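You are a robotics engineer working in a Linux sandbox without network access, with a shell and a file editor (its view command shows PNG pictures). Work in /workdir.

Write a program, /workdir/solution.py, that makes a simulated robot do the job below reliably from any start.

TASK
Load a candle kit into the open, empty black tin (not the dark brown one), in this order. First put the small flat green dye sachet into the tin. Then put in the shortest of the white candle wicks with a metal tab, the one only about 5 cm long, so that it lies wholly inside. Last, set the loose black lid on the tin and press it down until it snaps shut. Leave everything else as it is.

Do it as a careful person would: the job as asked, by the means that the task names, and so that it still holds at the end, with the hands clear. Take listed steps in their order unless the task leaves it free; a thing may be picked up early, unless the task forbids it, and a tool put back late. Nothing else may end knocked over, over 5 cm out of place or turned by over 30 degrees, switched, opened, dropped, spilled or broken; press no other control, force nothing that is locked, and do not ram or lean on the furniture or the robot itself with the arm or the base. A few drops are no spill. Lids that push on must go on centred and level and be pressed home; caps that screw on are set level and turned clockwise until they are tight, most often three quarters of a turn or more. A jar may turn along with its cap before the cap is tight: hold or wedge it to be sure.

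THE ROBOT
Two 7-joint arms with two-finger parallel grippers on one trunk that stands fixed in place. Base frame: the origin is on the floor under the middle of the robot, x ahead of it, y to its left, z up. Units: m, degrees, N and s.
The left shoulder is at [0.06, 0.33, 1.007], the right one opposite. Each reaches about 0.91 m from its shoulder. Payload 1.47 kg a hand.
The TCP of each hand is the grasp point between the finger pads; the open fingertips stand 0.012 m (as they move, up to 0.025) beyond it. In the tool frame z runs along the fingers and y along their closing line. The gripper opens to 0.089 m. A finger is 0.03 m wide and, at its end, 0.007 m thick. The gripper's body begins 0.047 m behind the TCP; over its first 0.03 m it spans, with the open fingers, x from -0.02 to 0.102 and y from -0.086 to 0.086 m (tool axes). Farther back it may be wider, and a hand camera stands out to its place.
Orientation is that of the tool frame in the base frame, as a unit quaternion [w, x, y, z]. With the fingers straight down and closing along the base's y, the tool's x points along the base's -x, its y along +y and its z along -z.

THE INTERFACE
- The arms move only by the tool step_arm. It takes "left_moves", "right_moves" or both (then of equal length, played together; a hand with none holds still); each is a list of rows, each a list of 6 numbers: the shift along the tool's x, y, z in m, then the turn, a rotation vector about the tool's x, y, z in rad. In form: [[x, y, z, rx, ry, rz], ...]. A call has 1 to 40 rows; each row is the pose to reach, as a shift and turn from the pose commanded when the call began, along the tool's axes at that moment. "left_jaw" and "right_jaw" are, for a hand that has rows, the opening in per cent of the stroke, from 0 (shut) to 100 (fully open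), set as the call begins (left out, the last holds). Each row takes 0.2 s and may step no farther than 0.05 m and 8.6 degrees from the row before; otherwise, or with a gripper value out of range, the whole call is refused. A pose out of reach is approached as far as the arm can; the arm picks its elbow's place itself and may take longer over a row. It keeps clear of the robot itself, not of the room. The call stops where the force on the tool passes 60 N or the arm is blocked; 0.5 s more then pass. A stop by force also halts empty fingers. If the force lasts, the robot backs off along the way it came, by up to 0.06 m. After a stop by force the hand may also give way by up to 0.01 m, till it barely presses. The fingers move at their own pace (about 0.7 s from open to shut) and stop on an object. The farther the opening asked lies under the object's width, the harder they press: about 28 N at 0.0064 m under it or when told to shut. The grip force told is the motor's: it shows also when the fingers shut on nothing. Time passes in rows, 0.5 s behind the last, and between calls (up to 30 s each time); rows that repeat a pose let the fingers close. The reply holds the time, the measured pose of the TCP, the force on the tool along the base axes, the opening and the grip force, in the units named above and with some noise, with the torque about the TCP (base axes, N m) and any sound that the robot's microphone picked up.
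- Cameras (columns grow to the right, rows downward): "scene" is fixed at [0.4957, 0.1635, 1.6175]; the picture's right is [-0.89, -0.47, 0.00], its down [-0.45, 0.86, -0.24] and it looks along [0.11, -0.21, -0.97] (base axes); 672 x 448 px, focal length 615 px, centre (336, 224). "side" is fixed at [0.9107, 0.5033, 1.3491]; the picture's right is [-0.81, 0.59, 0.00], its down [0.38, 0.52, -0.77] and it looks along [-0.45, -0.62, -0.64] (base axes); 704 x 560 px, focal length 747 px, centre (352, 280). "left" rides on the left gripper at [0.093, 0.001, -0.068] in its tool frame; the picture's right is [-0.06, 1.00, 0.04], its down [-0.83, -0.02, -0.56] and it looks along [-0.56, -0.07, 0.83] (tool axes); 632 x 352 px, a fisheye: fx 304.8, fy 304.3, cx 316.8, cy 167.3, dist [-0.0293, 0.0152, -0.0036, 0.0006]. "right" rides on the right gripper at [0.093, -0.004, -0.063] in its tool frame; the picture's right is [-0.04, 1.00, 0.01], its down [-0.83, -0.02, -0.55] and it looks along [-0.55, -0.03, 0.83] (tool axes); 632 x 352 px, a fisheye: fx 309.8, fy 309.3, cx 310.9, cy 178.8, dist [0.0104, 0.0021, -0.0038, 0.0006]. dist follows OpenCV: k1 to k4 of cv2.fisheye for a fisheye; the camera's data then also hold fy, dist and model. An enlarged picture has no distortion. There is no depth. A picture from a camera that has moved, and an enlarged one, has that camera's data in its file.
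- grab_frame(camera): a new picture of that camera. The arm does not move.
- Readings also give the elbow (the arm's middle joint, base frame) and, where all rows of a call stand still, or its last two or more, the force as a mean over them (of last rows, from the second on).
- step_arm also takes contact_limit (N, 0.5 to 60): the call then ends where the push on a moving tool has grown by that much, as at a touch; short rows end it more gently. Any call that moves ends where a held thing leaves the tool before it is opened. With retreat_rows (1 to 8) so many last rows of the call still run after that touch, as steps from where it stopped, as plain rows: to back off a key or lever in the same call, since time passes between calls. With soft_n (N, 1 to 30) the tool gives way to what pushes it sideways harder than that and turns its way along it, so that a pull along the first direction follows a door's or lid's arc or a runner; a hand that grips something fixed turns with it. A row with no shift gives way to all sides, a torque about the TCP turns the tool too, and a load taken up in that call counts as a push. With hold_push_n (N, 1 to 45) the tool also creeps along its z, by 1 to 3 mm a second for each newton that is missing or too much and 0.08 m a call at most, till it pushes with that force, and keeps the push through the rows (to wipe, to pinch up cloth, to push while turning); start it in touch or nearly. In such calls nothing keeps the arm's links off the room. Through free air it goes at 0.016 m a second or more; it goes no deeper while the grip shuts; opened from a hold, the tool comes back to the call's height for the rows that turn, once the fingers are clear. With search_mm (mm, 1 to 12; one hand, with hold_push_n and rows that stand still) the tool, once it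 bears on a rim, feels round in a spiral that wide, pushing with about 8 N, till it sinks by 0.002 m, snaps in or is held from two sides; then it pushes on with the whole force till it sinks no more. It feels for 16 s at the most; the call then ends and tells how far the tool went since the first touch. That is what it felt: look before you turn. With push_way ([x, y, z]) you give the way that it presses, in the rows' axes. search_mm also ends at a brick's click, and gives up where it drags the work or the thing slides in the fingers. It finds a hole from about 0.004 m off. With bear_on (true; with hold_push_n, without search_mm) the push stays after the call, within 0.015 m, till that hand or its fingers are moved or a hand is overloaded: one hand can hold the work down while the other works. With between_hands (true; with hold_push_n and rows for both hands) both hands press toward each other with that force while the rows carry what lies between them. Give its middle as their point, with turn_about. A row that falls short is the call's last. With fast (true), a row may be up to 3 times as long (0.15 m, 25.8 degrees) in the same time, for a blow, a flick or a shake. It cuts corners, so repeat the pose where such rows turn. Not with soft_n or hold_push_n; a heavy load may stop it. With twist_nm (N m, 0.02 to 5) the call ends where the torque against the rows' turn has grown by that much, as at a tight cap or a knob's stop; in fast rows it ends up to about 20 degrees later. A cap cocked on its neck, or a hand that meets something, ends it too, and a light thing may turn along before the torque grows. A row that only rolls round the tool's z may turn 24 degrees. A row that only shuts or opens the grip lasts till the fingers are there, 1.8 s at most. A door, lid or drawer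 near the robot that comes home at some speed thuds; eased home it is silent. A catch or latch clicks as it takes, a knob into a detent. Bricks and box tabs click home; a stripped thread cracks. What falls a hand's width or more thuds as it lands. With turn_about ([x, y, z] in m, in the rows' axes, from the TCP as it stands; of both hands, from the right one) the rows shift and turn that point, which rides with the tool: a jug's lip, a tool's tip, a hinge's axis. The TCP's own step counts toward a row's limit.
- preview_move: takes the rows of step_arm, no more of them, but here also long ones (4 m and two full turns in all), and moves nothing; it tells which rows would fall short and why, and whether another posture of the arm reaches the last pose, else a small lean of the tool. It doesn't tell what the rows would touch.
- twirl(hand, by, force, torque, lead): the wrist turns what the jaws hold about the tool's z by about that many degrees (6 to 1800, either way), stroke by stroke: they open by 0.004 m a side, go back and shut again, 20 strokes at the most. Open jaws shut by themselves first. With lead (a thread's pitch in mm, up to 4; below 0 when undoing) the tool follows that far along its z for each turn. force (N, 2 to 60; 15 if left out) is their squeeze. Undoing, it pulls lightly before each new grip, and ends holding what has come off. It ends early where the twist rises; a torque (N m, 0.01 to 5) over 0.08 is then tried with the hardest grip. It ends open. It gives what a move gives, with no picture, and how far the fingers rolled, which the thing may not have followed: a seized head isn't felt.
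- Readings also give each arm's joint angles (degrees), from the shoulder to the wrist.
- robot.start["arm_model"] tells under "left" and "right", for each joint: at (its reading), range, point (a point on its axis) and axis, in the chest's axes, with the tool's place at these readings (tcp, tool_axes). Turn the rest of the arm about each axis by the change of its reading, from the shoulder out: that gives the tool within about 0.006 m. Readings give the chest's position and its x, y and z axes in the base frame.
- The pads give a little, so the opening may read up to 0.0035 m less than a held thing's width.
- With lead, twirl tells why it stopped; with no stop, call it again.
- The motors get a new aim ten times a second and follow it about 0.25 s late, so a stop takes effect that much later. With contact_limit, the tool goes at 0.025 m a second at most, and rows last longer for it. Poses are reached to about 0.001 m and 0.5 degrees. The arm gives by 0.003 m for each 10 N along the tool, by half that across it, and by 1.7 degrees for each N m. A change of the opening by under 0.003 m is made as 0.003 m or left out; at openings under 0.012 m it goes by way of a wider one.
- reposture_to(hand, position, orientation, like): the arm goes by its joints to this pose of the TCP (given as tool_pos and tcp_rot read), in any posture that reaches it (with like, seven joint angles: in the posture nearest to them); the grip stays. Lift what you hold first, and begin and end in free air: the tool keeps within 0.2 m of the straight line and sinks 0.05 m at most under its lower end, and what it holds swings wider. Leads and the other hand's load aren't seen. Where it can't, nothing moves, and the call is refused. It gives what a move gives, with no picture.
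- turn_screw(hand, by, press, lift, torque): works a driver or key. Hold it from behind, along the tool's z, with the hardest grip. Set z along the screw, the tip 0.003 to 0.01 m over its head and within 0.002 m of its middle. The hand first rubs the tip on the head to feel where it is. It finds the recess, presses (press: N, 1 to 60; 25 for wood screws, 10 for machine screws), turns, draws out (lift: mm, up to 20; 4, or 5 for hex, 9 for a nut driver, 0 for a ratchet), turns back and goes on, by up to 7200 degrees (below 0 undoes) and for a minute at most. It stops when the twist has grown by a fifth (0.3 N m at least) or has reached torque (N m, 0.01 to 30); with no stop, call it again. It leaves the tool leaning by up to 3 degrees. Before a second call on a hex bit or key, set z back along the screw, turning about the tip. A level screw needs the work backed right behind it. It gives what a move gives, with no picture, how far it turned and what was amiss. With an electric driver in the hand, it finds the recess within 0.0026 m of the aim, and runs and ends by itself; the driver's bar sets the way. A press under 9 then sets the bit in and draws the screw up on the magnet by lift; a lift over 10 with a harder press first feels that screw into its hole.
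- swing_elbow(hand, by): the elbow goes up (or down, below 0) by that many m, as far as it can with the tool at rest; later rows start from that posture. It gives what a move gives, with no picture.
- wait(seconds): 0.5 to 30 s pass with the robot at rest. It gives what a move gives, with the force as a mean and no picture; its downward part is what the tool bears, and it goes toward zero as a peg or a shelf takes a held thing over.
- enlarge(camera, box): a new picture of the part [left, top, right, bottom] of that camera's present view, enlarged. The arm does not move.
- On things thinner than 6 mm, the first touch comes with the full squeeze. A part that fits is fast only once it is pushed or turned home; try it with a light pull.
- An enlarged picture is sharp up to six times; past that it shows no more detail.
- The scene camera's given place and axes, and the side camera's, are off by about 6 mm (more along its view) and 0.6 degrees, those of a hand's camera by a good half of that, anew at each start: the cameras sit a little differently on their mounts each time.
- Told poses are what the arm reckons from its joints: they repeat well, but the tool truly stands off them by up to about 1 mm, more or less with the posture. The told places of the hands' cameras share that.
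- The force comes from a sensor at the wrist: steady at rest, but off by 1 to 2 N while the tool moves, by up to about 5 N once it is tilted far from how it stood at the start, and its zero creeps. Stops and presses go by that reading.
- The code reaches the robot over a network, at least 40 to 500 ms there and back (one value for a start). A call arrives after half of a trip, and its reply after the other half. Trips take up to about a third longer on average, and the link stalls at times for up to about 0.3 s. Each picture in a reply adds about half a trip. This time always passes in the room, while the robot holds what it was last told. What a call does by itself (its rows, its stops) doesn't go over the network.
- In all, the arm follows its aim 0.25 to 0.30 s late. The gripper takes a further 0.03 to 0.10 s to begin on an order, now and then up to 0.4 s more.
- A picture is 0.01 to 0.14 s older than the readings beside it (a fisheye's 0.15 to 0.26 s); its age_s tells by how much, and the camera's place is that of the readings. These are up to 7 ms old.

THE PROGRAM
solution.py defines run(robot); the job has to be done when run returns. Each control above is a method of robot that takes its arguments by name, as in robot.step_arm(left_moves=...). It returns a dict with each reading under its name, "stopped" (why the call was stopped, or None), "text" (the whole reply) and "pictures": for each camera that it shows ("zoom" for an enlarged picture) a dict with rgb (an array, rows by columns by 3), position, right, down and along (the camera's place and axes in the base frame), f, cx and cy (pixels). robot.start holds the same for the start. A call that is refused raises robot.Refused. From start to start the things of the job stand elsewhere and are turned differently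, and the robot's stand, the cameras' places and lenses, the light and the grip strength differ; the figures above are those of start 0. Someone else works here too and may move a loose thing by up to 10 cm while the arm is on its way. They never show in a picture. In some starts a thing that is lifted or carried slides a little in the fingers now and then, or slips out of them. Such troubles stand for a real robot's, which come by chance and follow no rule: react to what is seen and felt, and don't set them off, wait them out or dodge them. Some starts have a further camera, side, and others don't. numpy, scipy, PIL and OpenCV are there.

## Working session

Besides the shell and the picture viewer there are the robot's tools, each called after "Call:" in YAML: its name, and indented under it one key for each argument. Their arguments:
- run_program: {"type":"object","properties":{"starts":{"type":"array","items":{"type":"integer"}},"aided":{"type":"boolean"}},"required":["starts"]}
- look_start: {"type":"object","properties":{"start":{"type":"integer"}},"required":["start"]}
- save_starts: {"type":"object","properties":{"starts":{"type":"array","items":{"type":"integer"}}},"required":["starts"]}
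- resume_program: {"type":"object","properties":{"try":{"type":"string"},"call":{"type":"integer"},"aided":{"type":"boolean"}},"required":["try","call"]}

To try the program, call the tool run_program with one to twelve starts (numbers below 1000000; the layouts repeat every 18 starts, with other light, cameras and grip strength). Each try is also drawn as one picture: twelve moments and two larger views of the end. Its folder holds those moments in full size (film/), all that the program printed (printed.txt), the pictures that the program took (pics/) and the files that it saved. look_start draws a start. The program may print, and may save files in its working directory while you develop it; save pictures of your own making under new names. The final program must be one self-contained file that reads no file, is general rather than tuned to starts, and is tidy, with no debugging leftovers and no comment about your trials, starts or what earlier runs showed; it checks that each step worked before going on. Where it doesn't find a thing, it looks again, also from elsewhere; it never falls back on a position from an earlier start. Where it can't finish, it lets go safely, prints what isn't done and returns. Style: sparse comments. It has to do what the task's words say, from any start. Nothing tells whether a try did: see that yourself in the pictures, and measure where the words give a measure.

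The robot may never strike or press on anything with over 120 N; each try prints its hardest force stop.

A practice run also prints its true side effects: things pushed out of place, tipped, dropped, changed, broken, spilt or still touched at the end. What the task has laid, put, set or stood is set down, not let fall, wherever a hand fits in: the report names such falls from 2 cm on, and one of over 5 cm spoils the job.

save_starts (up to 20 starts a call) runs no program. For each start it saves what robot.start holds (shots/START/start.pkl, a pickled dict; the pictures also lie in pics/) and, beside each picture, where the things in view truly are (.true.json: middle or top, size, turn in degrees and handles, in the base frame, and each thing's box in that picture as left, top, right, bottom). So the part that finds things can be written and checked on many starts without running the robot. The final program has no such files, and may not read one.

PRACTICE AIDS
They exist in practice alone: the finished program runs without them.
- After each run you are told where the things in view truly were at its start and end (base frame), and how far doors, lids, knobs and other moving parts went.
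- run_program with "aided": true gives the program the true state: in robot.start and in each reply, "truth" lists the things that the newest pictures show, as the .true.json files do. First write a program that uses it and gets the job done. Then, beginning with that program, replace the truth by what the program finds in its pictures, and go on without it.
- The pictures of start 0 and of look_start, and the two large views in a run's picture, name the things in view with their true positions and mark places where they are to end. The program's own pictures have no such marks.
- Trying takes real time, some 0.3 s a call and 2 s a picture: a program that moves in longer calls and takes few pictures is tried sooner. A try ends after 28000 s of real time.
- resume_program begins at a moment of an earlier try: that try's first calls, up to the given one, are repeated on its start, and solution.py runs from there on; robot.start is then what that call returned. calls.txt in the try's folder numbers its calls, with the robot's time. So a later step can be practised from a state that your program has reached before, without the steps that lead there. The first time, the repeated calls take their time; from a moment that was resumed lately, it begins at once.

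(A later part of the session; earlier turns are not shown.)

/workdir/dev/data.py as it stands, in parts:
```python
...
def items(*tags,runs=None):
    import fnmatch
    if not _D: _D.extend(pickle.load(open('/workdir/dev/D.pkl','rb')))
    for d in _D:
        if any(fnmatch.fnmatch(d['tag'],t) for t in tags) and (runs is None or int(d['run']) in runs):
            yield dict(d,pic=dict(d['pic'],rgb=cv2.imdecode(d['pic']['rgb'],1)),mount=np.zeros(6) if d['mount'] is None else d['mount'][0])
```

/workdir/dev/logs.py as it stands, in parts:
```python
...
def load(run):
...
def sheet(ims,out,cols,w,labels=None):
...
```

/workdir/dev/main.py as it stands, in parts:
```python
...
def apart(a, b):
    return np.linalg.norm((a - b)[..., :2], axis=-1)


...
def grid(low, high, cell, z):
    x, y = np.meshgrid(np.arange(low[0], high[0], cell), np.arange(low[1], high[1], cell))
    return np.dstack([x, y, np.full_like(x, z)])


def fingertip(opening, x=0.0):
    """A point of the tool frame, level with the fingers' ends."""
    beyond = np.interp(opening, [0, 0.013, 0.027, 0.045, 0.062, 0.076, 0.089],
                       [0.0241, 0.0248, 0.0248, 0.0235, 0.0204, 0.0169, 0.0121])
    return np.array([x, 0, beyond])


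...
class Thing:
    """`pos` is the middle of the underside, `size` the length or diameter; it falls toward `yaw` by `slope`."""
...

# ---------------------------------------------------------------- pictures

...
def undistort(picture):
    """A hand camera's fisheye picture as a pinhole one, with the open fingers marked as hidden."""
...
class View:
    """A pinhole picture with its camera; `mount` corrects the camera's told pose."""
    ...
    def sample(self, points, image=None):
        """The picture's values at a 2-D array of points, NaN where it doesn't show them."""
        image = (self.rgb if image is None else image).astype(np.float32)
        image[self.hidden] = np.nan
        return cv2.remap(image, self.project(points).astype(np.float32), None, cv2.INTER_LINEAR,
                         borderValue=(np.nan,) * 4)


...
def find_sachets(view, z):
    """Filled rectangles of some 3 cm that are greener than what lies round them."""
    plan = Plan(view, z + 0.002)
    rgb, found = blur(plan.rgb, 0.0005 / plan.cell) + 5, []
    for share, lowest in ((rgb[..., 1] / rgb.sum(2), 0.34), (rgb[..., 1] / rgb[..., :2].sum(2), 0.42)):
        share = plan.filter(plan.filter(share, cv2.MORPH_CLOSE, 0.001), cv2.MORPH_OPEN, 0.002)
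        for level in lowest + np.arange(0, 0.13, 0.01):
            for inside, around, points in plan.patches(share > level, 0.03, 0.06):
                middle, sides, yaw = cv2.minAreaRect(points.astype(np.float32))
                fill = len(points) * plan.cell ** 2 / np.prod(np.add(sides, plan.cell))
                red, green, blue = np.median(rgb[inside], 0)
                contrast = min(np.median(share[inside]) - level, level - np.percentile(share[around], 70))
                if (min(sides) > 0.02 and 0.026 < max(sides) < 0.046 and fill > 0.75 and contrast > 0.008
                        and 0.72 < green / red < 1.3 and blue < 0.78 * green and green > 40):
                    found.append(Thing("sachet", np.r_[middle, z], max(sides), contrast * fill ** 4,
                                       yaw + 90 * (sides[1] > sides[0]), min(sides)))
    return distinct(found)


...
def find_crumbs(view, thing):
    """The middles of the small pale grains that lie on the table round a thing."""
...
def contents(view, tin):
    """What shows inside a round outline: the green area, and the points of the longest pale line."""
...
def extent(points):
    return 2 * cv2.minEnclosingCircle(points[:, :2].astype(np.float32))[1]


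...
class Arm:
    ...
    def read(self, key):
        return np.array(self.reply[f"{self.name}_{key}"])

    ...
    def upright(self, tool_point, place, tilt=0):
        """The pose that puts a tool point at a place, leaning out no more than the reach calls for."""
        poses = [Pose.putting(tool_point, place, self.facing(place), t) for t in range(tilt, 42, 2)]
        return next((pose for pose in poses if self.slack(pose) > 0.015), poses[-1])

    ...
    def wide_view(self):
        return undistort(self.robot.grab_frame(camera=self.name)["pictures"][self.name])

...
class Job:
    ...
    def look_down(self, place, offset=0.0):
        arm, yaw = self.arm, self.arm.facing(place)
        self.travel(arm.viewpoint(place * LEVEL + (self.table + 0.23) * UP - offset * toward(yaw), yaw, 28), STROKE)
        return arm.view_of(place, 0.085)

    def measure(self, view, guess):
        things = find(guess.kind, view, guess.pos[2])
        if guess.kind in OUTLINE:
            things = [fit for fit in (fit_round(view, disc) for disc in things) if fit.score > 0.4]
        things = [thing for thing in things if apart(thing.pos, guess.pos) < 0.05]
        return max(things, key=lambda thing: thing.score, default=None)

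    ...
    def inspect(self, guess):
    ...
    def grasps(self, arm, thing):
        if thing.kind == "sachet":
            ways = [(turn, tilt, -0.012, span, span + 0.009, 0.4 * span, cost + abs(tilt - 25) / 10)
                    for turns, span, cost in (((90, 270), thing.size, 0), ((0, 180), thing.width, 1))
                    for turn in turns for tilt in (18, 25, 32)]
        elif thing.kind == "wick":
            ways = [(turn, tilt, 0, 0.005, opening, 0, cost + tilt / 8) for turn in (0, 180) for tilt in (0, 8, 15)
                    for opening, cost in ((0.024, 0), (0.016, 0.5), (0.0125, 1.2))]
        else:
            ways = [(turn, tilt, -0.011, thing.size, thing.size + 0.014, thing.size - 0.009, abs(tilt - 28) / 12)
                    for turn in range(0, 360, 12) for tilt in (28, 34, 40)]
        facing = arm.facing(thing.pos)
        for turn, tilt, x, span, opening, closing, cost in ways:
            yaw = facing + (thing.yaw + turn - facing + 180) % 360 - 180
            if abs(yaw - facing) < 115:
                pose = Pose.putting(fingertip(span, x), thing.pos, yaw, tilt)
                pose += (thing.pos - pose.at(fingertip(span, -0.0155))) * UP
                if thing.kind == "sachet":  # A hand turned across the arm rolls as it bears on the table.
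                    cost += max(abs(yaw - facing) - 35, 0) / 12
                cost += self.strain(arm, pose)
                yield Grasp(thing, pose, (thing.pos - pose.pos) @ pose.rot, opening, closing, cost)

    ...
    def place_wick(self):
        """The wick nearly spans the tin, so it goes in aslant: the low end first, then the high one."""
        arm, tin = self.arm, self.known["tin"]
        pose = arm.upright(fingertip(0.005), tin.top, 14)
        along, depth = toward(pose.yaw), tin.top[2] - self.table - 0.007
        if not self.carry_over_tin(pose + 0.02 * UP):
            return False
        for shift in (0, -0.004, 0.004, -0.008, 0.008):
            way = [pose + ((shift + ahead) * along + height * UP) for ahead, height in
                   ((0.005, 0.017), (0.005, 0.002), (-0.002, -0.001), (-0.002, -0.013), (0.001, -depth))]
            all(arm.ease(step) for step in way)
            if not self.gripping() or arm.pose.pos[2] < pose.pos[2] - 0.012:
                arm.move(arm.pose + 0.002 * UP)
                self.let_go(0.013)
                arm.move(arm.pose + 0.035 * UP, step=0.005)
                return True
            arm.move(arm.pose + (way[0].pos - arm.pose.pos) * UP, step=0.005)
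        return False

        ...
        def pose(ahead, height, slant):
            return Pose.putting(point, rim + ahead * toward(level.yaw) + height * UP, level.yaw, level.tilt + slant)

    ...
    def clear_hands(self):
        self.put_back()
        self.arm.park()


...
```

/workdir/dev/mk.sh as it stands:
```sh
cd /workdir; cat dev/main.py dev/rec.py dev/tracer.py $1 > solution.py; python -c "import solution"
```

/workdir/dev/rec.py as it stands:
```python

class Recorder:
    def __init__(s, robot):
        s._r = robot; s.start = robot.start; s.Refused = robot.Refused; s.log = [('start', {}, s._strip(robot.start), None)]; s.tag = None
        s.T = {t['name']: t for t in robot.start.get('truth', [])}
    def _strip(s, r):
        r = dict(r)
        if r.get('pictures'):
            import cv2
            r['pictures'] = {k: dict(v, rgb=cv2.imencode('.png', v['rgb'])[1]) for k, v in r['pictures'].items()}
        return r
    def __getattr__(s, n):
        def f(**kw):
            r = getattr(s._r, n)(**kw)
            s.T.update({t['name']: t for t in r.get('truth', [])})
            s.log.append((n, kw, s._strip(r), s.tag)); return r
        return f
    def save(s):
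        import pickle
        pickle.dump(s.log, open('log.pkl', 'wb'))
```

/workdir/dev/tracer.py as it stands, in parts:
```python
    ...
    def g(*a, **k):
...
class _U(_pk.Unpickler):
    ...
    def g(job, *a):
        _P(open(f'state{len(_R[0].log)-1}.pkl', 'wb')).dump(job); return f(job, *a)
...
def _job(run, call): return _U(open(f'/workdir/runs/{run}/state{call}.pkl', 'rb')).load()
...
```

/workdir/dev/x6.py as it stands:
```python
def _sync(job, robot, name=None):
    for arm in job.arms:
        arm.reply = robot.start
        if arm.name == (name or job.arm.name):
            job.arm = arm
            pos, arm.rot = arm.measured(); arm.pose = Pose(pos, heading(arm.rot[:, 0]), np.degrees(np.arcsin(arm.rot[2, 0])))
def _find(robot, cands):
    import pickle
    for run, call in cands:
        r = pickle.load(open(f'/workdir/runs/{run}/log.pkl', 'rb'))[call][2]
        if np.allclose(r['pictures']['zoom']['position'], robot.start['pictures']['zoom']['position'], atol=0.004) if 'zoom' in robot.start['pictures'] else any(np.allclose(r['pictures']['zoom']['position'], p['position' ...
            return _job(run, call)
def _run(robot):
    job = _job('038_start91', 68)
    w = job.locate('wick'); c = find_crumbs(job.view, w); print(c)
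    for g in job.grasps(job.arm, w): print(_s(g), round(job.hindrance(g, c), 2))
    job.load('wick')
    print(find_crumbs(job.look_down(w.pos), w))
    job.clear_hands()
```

Call:
resume_program:
  try: "038_start91"
  call: 68

```text
start 91: the program ran to its end; ended at 176 s after 35 calls; force stops 0; side effects: none; picture: runs/039_start91/film.png
truly, at the start (base frame, m): green dye sachet middle [0.685, -0.086, 0.706], turned 53.0 degrees; black tin middle [0.618, 0.0, 0.722], turned 108.0 degrees; very short tabbed candle wick middle [0.644, 0.109, 0.708], turned -51.0 degrees; scale unit key middle [0.639, 0.28, 0.726], slid to -0.0 (shut 0.0, open 0.001); scale tare key middle [0.635, 0.299, 0.726], slid to -0.0 (shut 0.0, open 0.001); scale power key middle [0.631, 0.317, 0.726], slid to -0.0 (shut 0.0, open 0.001); white paper serviette middle [0.717, 0.2, 0.707], its own corners [[0.648, 0.221, 0.705], [0.655, 0.228, 0.706], [0.774, 0.245, 0.706], [0.765, 0.249, 0.706]], 53% lying open; white kitchen scale middle [0.701, 0.348, 0.722], turned -78.0 degrees; dark blue rag middle [0.714, -0.198, 0.712], its own corners [[0.622, -0.151, 0.707], [0.665, -0.13, 0.708], [0.806, -0.191, 0.707], [0.777, -0.15, 0.707]], 55% lying open
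truly, at the end (base frame, m): green dye sachet middle [0.613, 0.007, 0.71], turned 60.0 degrees; black tin middle [0.613, 0.005, 0.722], turned 108.0 degrees; very short tabbed candle wick middle [0.611, -0.002, 0.713], turned -38.0 degrees; scale power key middle [0.631, 0.317, 0.726], slid to -0.0 (shut 0.0, open 0.001); scale tare key middle [0.635, 0.299, 0.726], slid to -0.0 (shut 0.0, open 0.001); scale unit key middle [0.639, 0.28, 0.726], slid to -0.0 (shut 0.0, open 0.001); white kitchen scale middle [0.701, 0.348, 0.722], turned -78.0 degrees
truly, parts that move: scale unit key slides from 0 (shut) to 1 (open) mm: -0 at the start, -0 to -0 on the way, -0 at the end; scale tare key slides from 0 (shut) to 1 (open) mm: -0 at the start, -0 to -0 on the way, -0 at the end; scale power key slides from 0 (shut) to 1 (open) mm: -0 at the start, -0 to -0 on the way, -0 at the end; thermometer power key slides from 0 (shut) to 1 (open) mm: -0 at the start, -0 to -0 on the way, -0 at the end; thermometer unit key slides from 0 (shut) to 1 (open) mm: -0 at the start, -0 to -0 on the way, -0 at the end; lighter button slides from 0 (shut) to 4 (open) mm: -0 at the start, -0 to -0 on the way, -0 at the end
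[[0.6658 0.1132 0.707 ]
 [0.6957 0.1196 0.7088]
 [0.6303 0.1273 0.7098]
 [0.7131 0.1484 0.7078]]
<G <[0.647  0.11   0.7303] y-52 t0> o24 c0.0> 7.5
<G <[0.647  0.11   0.7303] y-52 t0> o16 c0.5> 3.82
<G <[0.647  0.11   0.7303] y-52 t0> o12 c1.2> 0.9
<G <[0.6449 0.1126 0.7322] y-52 t8> o24 c1.0> 3.71
<G <[0.6449 0.1126 0.7322] y-52 t8> o16 c1.5> 3.71
<G <[0.6449 0.1126 0.7322] y-52 t8> o12 c2.2> 0.9
<G <[0.6431 0.1149 0.7335] y-52 t15> o24 c1.9> 0.0
<G <[0.6431 0.1149 0.7335] y-52 t15> o16 c2.4> 0.0
<G <[0.6431 0.1149 0.7335] y-52 t15> o12 c3.1> 0.0
[[0.6655 0.1133 0.7071]
 [0.6956 0.1198 0.7087]
 [0.7129 0.1485 0.7076]]
calls 36 picks 1 lineups 0 presses 0 tucks 0 drags 0
```

```bash
cd /workdir && awk '($1>=7 && $1<=33)' runs/039_start91/trace.txt | cut -c1-150 | grep -v '=fit'; python - <<'E'
import sys; sys.path.insert(0,'dev')
from logs import *
L=load('039_start91')
ims=[e['pic']['rgb'] for e in L if e['tag']=='carry_over_tin' and e['pic']]
sheet([255*(m/255.)**0.6 for m in ims],'m1.png',1,450)
E
```

```text
  7   . l <[0.6269 0.1352 0.8301] y-52 t15> e[-0.1  0.8 -0.2] F[ 0.   0.1 -0.1] w23.5/0.0  
  8   . l <[0.643  0.1149 0.7425] y-52 t15> e[ 0.5  0.5 -0.4] F[-0.2 -0.1  0.2] w23.5/0.1  
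  9   . l <[0.643  0.1149 0.7195] y-52 t15> e[ 0.5  0.6 14.2] F[-0.1  0.3  0.3] w23.5/0.0  STOP ): the force on the tool changed by as muc
  9   set_table  0.7057248258916835
  9  =reach_for  -> True
  9  pinch  <G <[0.643  0.1149 0.7333] y-52 t15> o24 c1.9> 0
 10   . l <[0.643  0.1149 0.7342] y-52 t15> e[-0.6 -0.4 -0.4] F[-0.1  0.2 -0.2] w23.5/0.0  
 11   . l <[0.643  0.1149 0.7342] y-52 t15> e[-0.6 -0.4 -0.4] F[-0.2 -0.1  0. ] w2.0/23.7  
 11  =pinch  -> True
 12  . l <[0.643  0.1149 0.7413] y-52 t15> e[-0.7 -0.4  0.4] F[-0.5 -0.1 -0.2] w2.0/24.1  
 12 =pick  -> True
 12 place_wick 
 12  carry_over_tin  <[0.6135 0.0025 0.7841] y-31 t14>
 13   . l <[0.643  0.1149 0.7841] y-52 t15> e[-1.1 -0.2 -0.1] F[ 0.   0.  -0.2] w2.0/23.9  
 14   . l <[0.6135 0.0025 0.7841] y-31 t14> e[-0.8 -0.4  0.1] F[ 0.   0.  -0.2] w2.0/24.4  
 15  =carry_over_tin  -> True
 16  . l <[ 0.6178 -0.      0.7811] y-31 t14> e[-0.3 -0.7 -0.4] F[ 0.   0.  -0.1] w2.0/24.3  
 17  . l <[ 0.6178 -0.      0.7661] y-31 t14> e[-0.4 -0.3  0.8] F[-0.6  0.   1.6] w2.0/24.1  
 18  . l <[0.6118 0.0035 0.7631] y-31 t14> e[-0.4 -0.3  0.8] F[-0.3 -0.3  1.5] w2.0/23.6  
 19  . l <[0.6118 0.0035 0.7511] y-31 t14> e[-0.3 -0.3  9.8] F[0.2 0.1 1.3] w2.0/23.5  STOP : the force on the tool changed by as much
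 20  . l <[0.6115 0.0032 0.7811] y-31 t14> e[-0.6  0.5 -0.2] F[-0.1  0.2 -0.1] w2.0/24.3  
 21  . l <[0.6143 0.002  0.7811] y-31 t14> e[-0.3 -0.2 -0.6] F[-0.1  0.   0. ] w2.0/23.9  
 22  . l <[0.6143 0.002  0.7661] y-31 t14> e[-0.7 -0.7 -0.4] F[0.1 0.  0. ] w2.0/23.8  
 23  . l <[0.6083 0.0056 0.7631] y-31 t14> e[ 0.4  0.  -0.1] F[0.1 0.  0. ] w2.0/24.2  
 24  . l <[0.6083 0.0056 0.7511] y-31 t14> e[-0.2 -0.3  0.3] F[0.2 0.  0.1] w2.0/24.1  
 25  . l <[0.6109 0.004  0.7364] y-31 t14> e[-0.4  0.5  2.6] F[-0.1 -0.2  0.7] w2.0/24.1  STOP : the force on the tool changed by as much
 26  . l <[0.6105 0.0045 0.741 ] y-31 t14> e[ 0.   0.3 -1.4] F[-0.3  0.1  0.1] w2.0/25.0  
 27  . l <[0.6105 0.0045 0.741 ] y-31 t14> e[ 0.   0.3 -0.3] F[-0.4  0.3  0.1] w12.7/0.0  
 28  . l <[0.6105 0.0045 0.776 ] y-31 t14> e[-0.6 -0.6 -0.8] F[-0.2  0.4  0. ] w12.7/0.1  
 28 =place_wick  -> True
 28 put_back 
 28 is_inside  wick True
 28  locate  tin
 28   inspect  <tin [ 0.6186 -0.0005  0.7057] d62.5 s0.99 y0>
 29    . l <[0.6105 0.0045 0.8338] y-31 t14> e[-0.6  0.1 -0.9] F[-0.2  0.2 -0.1] w88.7/0.1  
 30    . l <[0.5796 0.0273 0.8338] y-31 t28> e[-0.4 -0.4 -0.4] F[ 0.2 -0.1  0. ] w88.7/0.0  
 31   =inspect  -> <tin [0.6143 0.0049 0.7057] d62.7 s1.00 y0>
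 31  =locate  -> <tin [0.6143 0.0049 0.7057] d62.7 s1.00 y0>
 31 =is_inside  -> True
 32 . l <[0.6038 0.1306 0.8338] y-21 t28> e[-1.2 -0.4 -0.3] F[-0.2  0.2  0.1] w88.7/0.1  
 33 put_back 
```

```bash
cd /workdir && python - <<'E'
s=open('dev/main.py').read()
def rep(a,b):
    global s
    assert s.count(a)==1,(s.count(a),a)
    s=s.replace(a,b)
rep("opening, 0, cost + tilt / 8) for turn","opening, 0, cost + tilt / 6) for turn")
rep("pose = arm.upright(fingertip(0.005), tin.top, 14)","pose = arm.upright(fingertip(0.005), tin.top, round(14 + 0.7 * self.held.pose.tilt))")
open('dev/main.py','w').write(s)
t=open('dev/x5.py').read()
a=t.index("def _run")
t=t[:a]+'''def _run(robot):
    job = _job('038_start91', 68)
    gs = Job.grasps
    Job.grasps = lambda s, a, t: [g for g in gs(s, a, t) if g.pose.tilt == 15]
    job.load('wick'); w = job.known['wick']
    print(find_crumbs(job.look_down(w.pos), w))
    job.clear_hands()
'''
open('dev/x6.py','w').write(t)
E
sh dev/mk.sh dev/x6.py
```

```text
(no output)
```

Call:
resume_program:
  try: "038_start91"
  call: 68

```text
start 91: the program ran to its end; ended at 165 s after 28 calls; force stops 0; side effects: none; picture: runs/040_start91/film.png
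truly, at the start (base frame, m): green dye sachet middle [0.685, -0.086, 0.706], turned 53.0 degrees; black tin middle [0.618, 0.0, 0.722], turned 108.0 degrees; very short tabbed candle wick middle [0.644, 0.109, 0.708], turned -51.0 degrees; scale unit key middle [0.639, 0.28, 0.726], slid to -0.0 (shut 0.0, open 0.001); scale tare key middle [0.635, 0.299, 0.726], slid to -0.0 (shut 0.0, open 0.001); scale power key middle [0.631, 0.317, 0.726], slid to -0.0 (shut 0.0, open 0.001); white paper serviette middle [0.717, 0.2, 0.707], its own corners [[0.648, 0.221, 0.705], [0.655, 0.228, 0.706], [0.774, 0.245, 0.706], [0.765, 0.249, 0.706]], 53% lying open; white kitchen scale middle [0.701, 0.348, 0.722], turned -78.0 degrees; dark blue rag middle [0.714, -0.198, 0.712], its own corners [[0.622, -0.151, 0.707], [0.665, -0.13, 0.708], [0.806, -0.191, 0.707], [0.777, -0.15, 0.707]], 55% lying open
truly, at the end (base frame, m): green dye sachet middle [0.616, 0.002, 0.71], turned 59.0 degrees; black tin middle [0.616, 0.001, 0.722], turned 107.0 degrees; very short tabbed candle wick middle [0.615, -0.004, 0.713], turned -40.0 degrees; scale power key middle [0.631, 0.317, 0.726], slid to -0.0 (shut 0.0, open 0.001); scale tare key middle [0.635, 0.299, 0.726], slid to -0.0 (shut 0.0, open 0.001); scale unit key middle [0.639, 0.28, 0.726], slid to -0.0 (shut 0.0, open 0.001); white kitchen scale middle [0.701, 0.348, 0.722], turned -78.0 degrees
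truly, parts that move: scale unit key slides from 0 (shut) to 1 (open) mm: -0 at the start, -0 to -0 on the way, -0 at the end; scale tare key slides from 0 (shut) to 1 (open) mm: -0 at the start, -0 to -0 on the way, -0 at the end; scale power key slides from 0 (shut) to 1 (open) mm: -0 at the start, -0 to -0 on the way, -0 at the end; thermometer power key slides from 0 (shut) to 1 (open) mm: -0 at the start, -0 to -0 on the way, -0 at the end; thermometer unit key slides from 0 (shut) to 1 (open) mm: -0 at the start, -0 to -0 on the way, -0 at the end; lighter button slides from 0 (shut) to 4 (open) mm: -0 at the start, -0 to -0 on the way, -0 at the end
[[0.6658 0.1135 0.7071]
 [0.6958 0.1199 0.7088]
 [0.7131 0.1486 0.7076]]
calls 29 picks 1 lineups 0 presses 0 tucks 0 drags 0
```

```bash
cd /workdir && awk '($1>=10 && $1<=33)' runs/040_start91/trace.txt | cut -c1-130 | grep -v '=fit'
```

```text
 10  . l <[0.6429 0.1152 0.7415] y-52 t15> e[-0.1  0.3  0.4] F[0.2 0.  0.3] w2.0/24.4  
 10 =pick  -> True
 10 place_wick 
 10  carry_over_tin  <[0.61   0.0046 0.7829] y-31 t24>
 11   . l <[0.6429 0.1152 0.7829] y-52 t15> e[-0.5 -0.6 -0.3] F[ 0.3  0.3 -0.5] w2.0/24.2  
 12   . l <[0.61   0.0046 0.7829] y-31 t24> e[ 0.1 -0.9 -0.4] F[ 0.2  0.1 -0.2] w2.0/24.2  
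 13  =carry_over_tin  -> True
 14  . l <[0.6143 0.002  0.7799] y-31 t24> e[-0.1 -0.  -1.3] F[ 0.1 -0.1  0. ] w2.0/23.7  
 15  . l <[0.6143 0.002  0.7649] y-31 t24> e[ 0.3  0.1 -1.4] F[ 0.  -0.1  0.2] w2.0/24.2  
 16  . l <[0.6083 0.0056 0.7619] y-31 t24> e[-0.1  0.  -1. ] F[ 0.1  0.  -0.1] w2.0/24.2  
 17  . l <[0.6083 0.0056 0.7499] y-31 t24> e[ 0.1 -0.3 -1.1] F[-0.2  0.2 -0.3] w2.0/24.1  
 18  . l <[0.6109 0.004  0.7352] y-31 t24> e[-0.6 -0.3  4.6] F[-0.2  0.1  0.7] w2.0/24.4  STOP : the force on the tool changed by 
 19  . l <[0.6103 0.0037 0.7418] y-31 t24> e[-0.2  0.4 -0.1] F[-0.3  0.  -0.1] w2.0/24.4  
 20  . l <[0.6103 0.0037 0.7418] y-31 t24> e[-0.2  0.5 -0.2] F[ 0.1  0.1 -0.1] w12.7/0.0  
 21  . l <[0.6103 0.0037 0.7768] y-31 t24> e[-0.5  0.6 -0.6] F[ 0.3  0.1 -0.2] w12.7/0.0  
 21 =place_wick  -> True
 21 put_back 
 21 is_inside  wick True
 21  locate  tin
 21   inspect  <tin [ 0.6186 -0.0005  0.7059] d62.5 s0.99 y0>
 22    . l <[0.6103 0.0037 0.834 ] y-31 t24> e[-0.4  1.1 -0.4] F[ 0.  -0.1  0.1] w88.7/0.2  
 23    . l <[0.5796 0.0273 0.834 ] y-31 t28> e[-0.8  1.1  0.2] F[ 0.3 -0.1  0.1] w88.7/0.1  
 24   =inspect  -> <tin [0.6166 0.0009 0.7059] d62.5 s1.00 y0>
 24  =locate  -> <tin [0.6166 0.0009 0.7059] d62.5 s1.00 y0>
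 24 =is_inside  -> True
 25 . l <[0.6036 0.1308 0.834 ] y-21 t28> e[-1.   0.8 -0.4] F[ 0.   0.1 -0.1] w88.7/0.0  
 26 put_back 
 27 . l <[0.5285 0.1584 0.9685] y-21 t28> e[-1.   0.6 -1. ] F[-0.1  0.2  0.2] w88.7/0.0  
```

```bash
cd /workdir && cat > /tmp/t8.py <<'E'
import sys,pickle,inspect,re,collections; sys.path.insert(0,'/workdir/dev')
import main; from main import *; from logs import sheet
from multiprocessing import Pool
np.set_printoptions(precision=2,suppress=True,linewidth=150)
R=pickle.load(open('/tmp/close.pkl','rb')); items=[]; done=set()
for run,j,kind,pos,pic in R[::-1]:
    if not run[:3] in('017','025','027','031','038'): continue
    if kind=='tin':
        tr=open(f'/workdir/runs/{run}/trace.txt').read()
        m=re.search(rf'\n *{j} +=is_inside  -> True',tr)
        if m: kind='in_'+re.findall(r' is_inside  (\w+)',tr[:m.start()])[-1]
        elif re.search(rf'\n *{j} +confirm',tr) and re.search(rf'\n *{j+2} +=confirm  -> True',tr) and j<40: kind='empty'
        else: continue
    if kind=='carry' or (run,kind) in done: continue
    k='tin' if kind in('in_sachet','in_wick','empty') else kind
    t=Job.measure(None,View(pic),Thing(k,pos,0,0))
    if t: done.add((run,kind)); items.append((run,kind,t,pic))
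G=[(1,1,1),(1.06,.94,1),(.94,1.06,1),(1.03,1,.82),(.97,1,1.18),(.6,.6,.6),(1.35,1.35,1.35)]
def one(it):
    run,kind,t,pic=it; o=[]
    for g in G:
        v=View(dict(pic,rgb=(pic['rgb']*np.array(g)).clip(0,255).astype(np.uint8)))
        u=Job.measure(None,v,t); ok=u is not None and apart(u.pos,t.pos)<0.003
        d=l=0
        if t.kind=='tin':
            d,line=contents(v,t); d=d**.5*1000; l=extent(line)/t.size/0.72
        o.append((ok,d,l))
    return o
with Pool(2) as p: O=np.array(p.map(one,items))
K=np.array([i[1] for i in items]); S=np.array([int(i[0][9:]) for i in items])
for k in sorted(set(K)):
    o=O[K==k]; print(k,len(o),'missed',[S[K==k][o[:,i,0]==0].tolist() for i in range(len(G))])
    if k in('in_sachet','in_wick','empty'):
        print('  dye min',o[...,1].min(0),'max',o[...,1].max(0)); print('  line min',o[...,2].min(0),'max',o[...,2].max(0))
E
OMP_NUM_THREADS=1 python /tmp/t8.py
```

```text
empty 23 missed [[], [], [], [], [], [], []]
  dye min [0. 0. 0. 0. 0. 0. 0.] max [0. 0. 0. 0. 0. 0. 0.]
  line min [0. 0. 0. 0. 0. 0. 0.] max [0. 0. 0. 0. 0. 0. 0.]
in_sachet 46 missed [[], [], [], [], [], [], []]
  dye min [29.45 29.39 29.51 29.57 29.36 28.9  29.73] max [35.63 35.54 35.69 35.69 35.37 34.72 35.95]
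  line min [0. 0. 0. 0. 0. 0. 0.] max [0.03 0.05 0.   0.   0.27 0.   0.04]
in_wick 45 missed [[], [], [], [], [], [], []]
  dye min [27.9  27.45 28.65 29.16 27.19 26.5  28.68] max [36.07 35.18 36.42 36.68 34.45 34.7  36.65]
  line min [1.   1.04 1.   0.76 1.05 1.   1.01] max [1.09 1.09 1.09 1.08 1.1  1.09 1.09]
lid 45 missed [[], [], [], [], [], [], []]
sachet 48 missed [[], [94], [], [], [], [], []]
wick 45 missed [[], [], [], [], [], [], []]
```

```bash
cd /workdir && cat > /tmp/t9.py <<'E'
import sys,pickle,inspect,re,glob,os; sys.path.insert(0,'/workdir/dev')
import main; from main import *; from logs import *
from multiprocessing import Pool
np.set_printoptions(precision=3,suppress=True,linewidth=150)
src=inspect.getsource(main.find_sachets).replace("min(sides)))\n","min(sides))); found[-1].c=np.r_[red,green,blue]; found[-1].f=fill\n")
exec(src)
def one(run):
    tr=open(f'/workdir/runs/{run}/trace.txt').read(); L=load(run); out=[]
    P=[np.array(m.split(),float) for m in re.findall(r'(?:=locate  ->|inspect ) <sachet \[([^\]]*)\]',tr)]
    if not P: return []
    pics=[(k,L[0]['r']['pictures'][k]) for k in('scene','side') if k in L[0]['r']['pictures']]
    pics+=[(f'w{i}',undistort(e['pic'])) for i,e in enumerate(L[:22]) if e['call']=='grab_frame' and e['kw']['camera'] in('left','right')][1:5]
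    for k,pic in pics:
        v=View(pic)
        for n,t in enumerate(find_sachets(v,P[0][2])):
            if apart(t.pos,P[0])>0.5: continue
            out.append((min(apart(t.pos,p) for p in P)<0.03,int(run[9:]),k,n,t,np.nan_to_num(v.sample(grid(t.pos-0.05,t.pos+0.05,0.001,t.pos[2])))))
    return out
runs=[os.path.basename(r) for n in('017','025','027','031','038') for r in sorted(glob.glob(f'/workdir/runs/{n}_*'))]
with Pool(2) as p: O=sum(p.map(one,runs),[])
F=[o for o in O if not o[0]]; print(len(O),len(F))
T=[o for o in O if o[0]]; print('true score',np.percentile([o[4].score for o in T],[0,1,5,50]),'fill',np.percentile([o[4].f for o in T],[0,1,5,50]),'g/r',np.percentile([o[4].c[1]/o[4].c[0] for o in T],[0,1,99,100]),'b/g',np.percentile([o[4].c[2]/o[4].c[1] for o in T],[0,95,99,100]))
sheet([o[5] for o in F],'m1.png',10,150,[f'{o[1]}{o[2][:3]} {o[4].c[1]/o[4].c[0]:.2f} {o[4].f:.2f} {o[4].score*1000:.0f}' for o in F])
E
OMP_NUM_THREADS=1 python /tmp/t9.py
```

```text
208 4
true score [0.007 0.012 0.018 0.032] fill [0.752 0.858 0.901 0.928] g/r [0.832 0.846 1.148 1.153] b/g [0.097 0.578 0.622 0.676]
```

View /workdir/pics/m1.png

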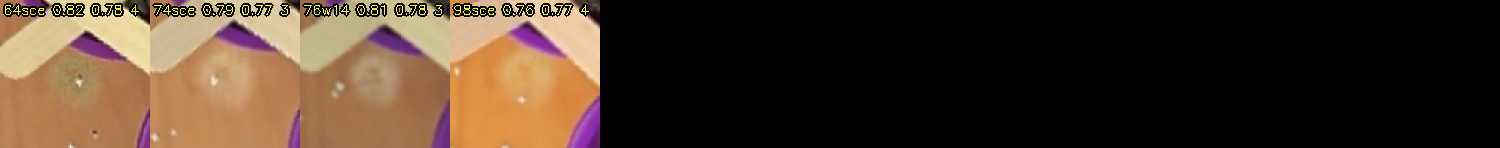

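```bash
cd /workdir && python - <<'E'
s=open('dev/main.py').read()
def rep(a,b):
    global s
    assert s.count(a)==1,(s.count(a),a)
    s=s.replace(a,b)
rep('''                if (min(sides) > 0.02 and 0.026 < max(sides) < 0.046 and fill > 0.75 and contrast > 0.008
                        and 0.72 < green / red < 1.3 and blue < 0.78 * green and green > 40):
                    found.append(Thing("sachet", np.r_[middle, z], max(sides), contrast * fill ** 4,
''','''                score = contrast * fill ** 4
                if (min(sides) > 0.02 and 0.026 < max(sides) < 0.046 and fill > 0.75 and score > 0.006
                        and 0.68 < green / red < 1.3 and blue < 0.78 * green and green > 40):
                    found.append(Thing("sachet", np.r_[middle, z], max(sides), score,
''')
open('dev/main.py','w').write(s)
E
sh dev/mk.sh; cp dev/main.py dev/main_041.py
```

```text
(no output)
```

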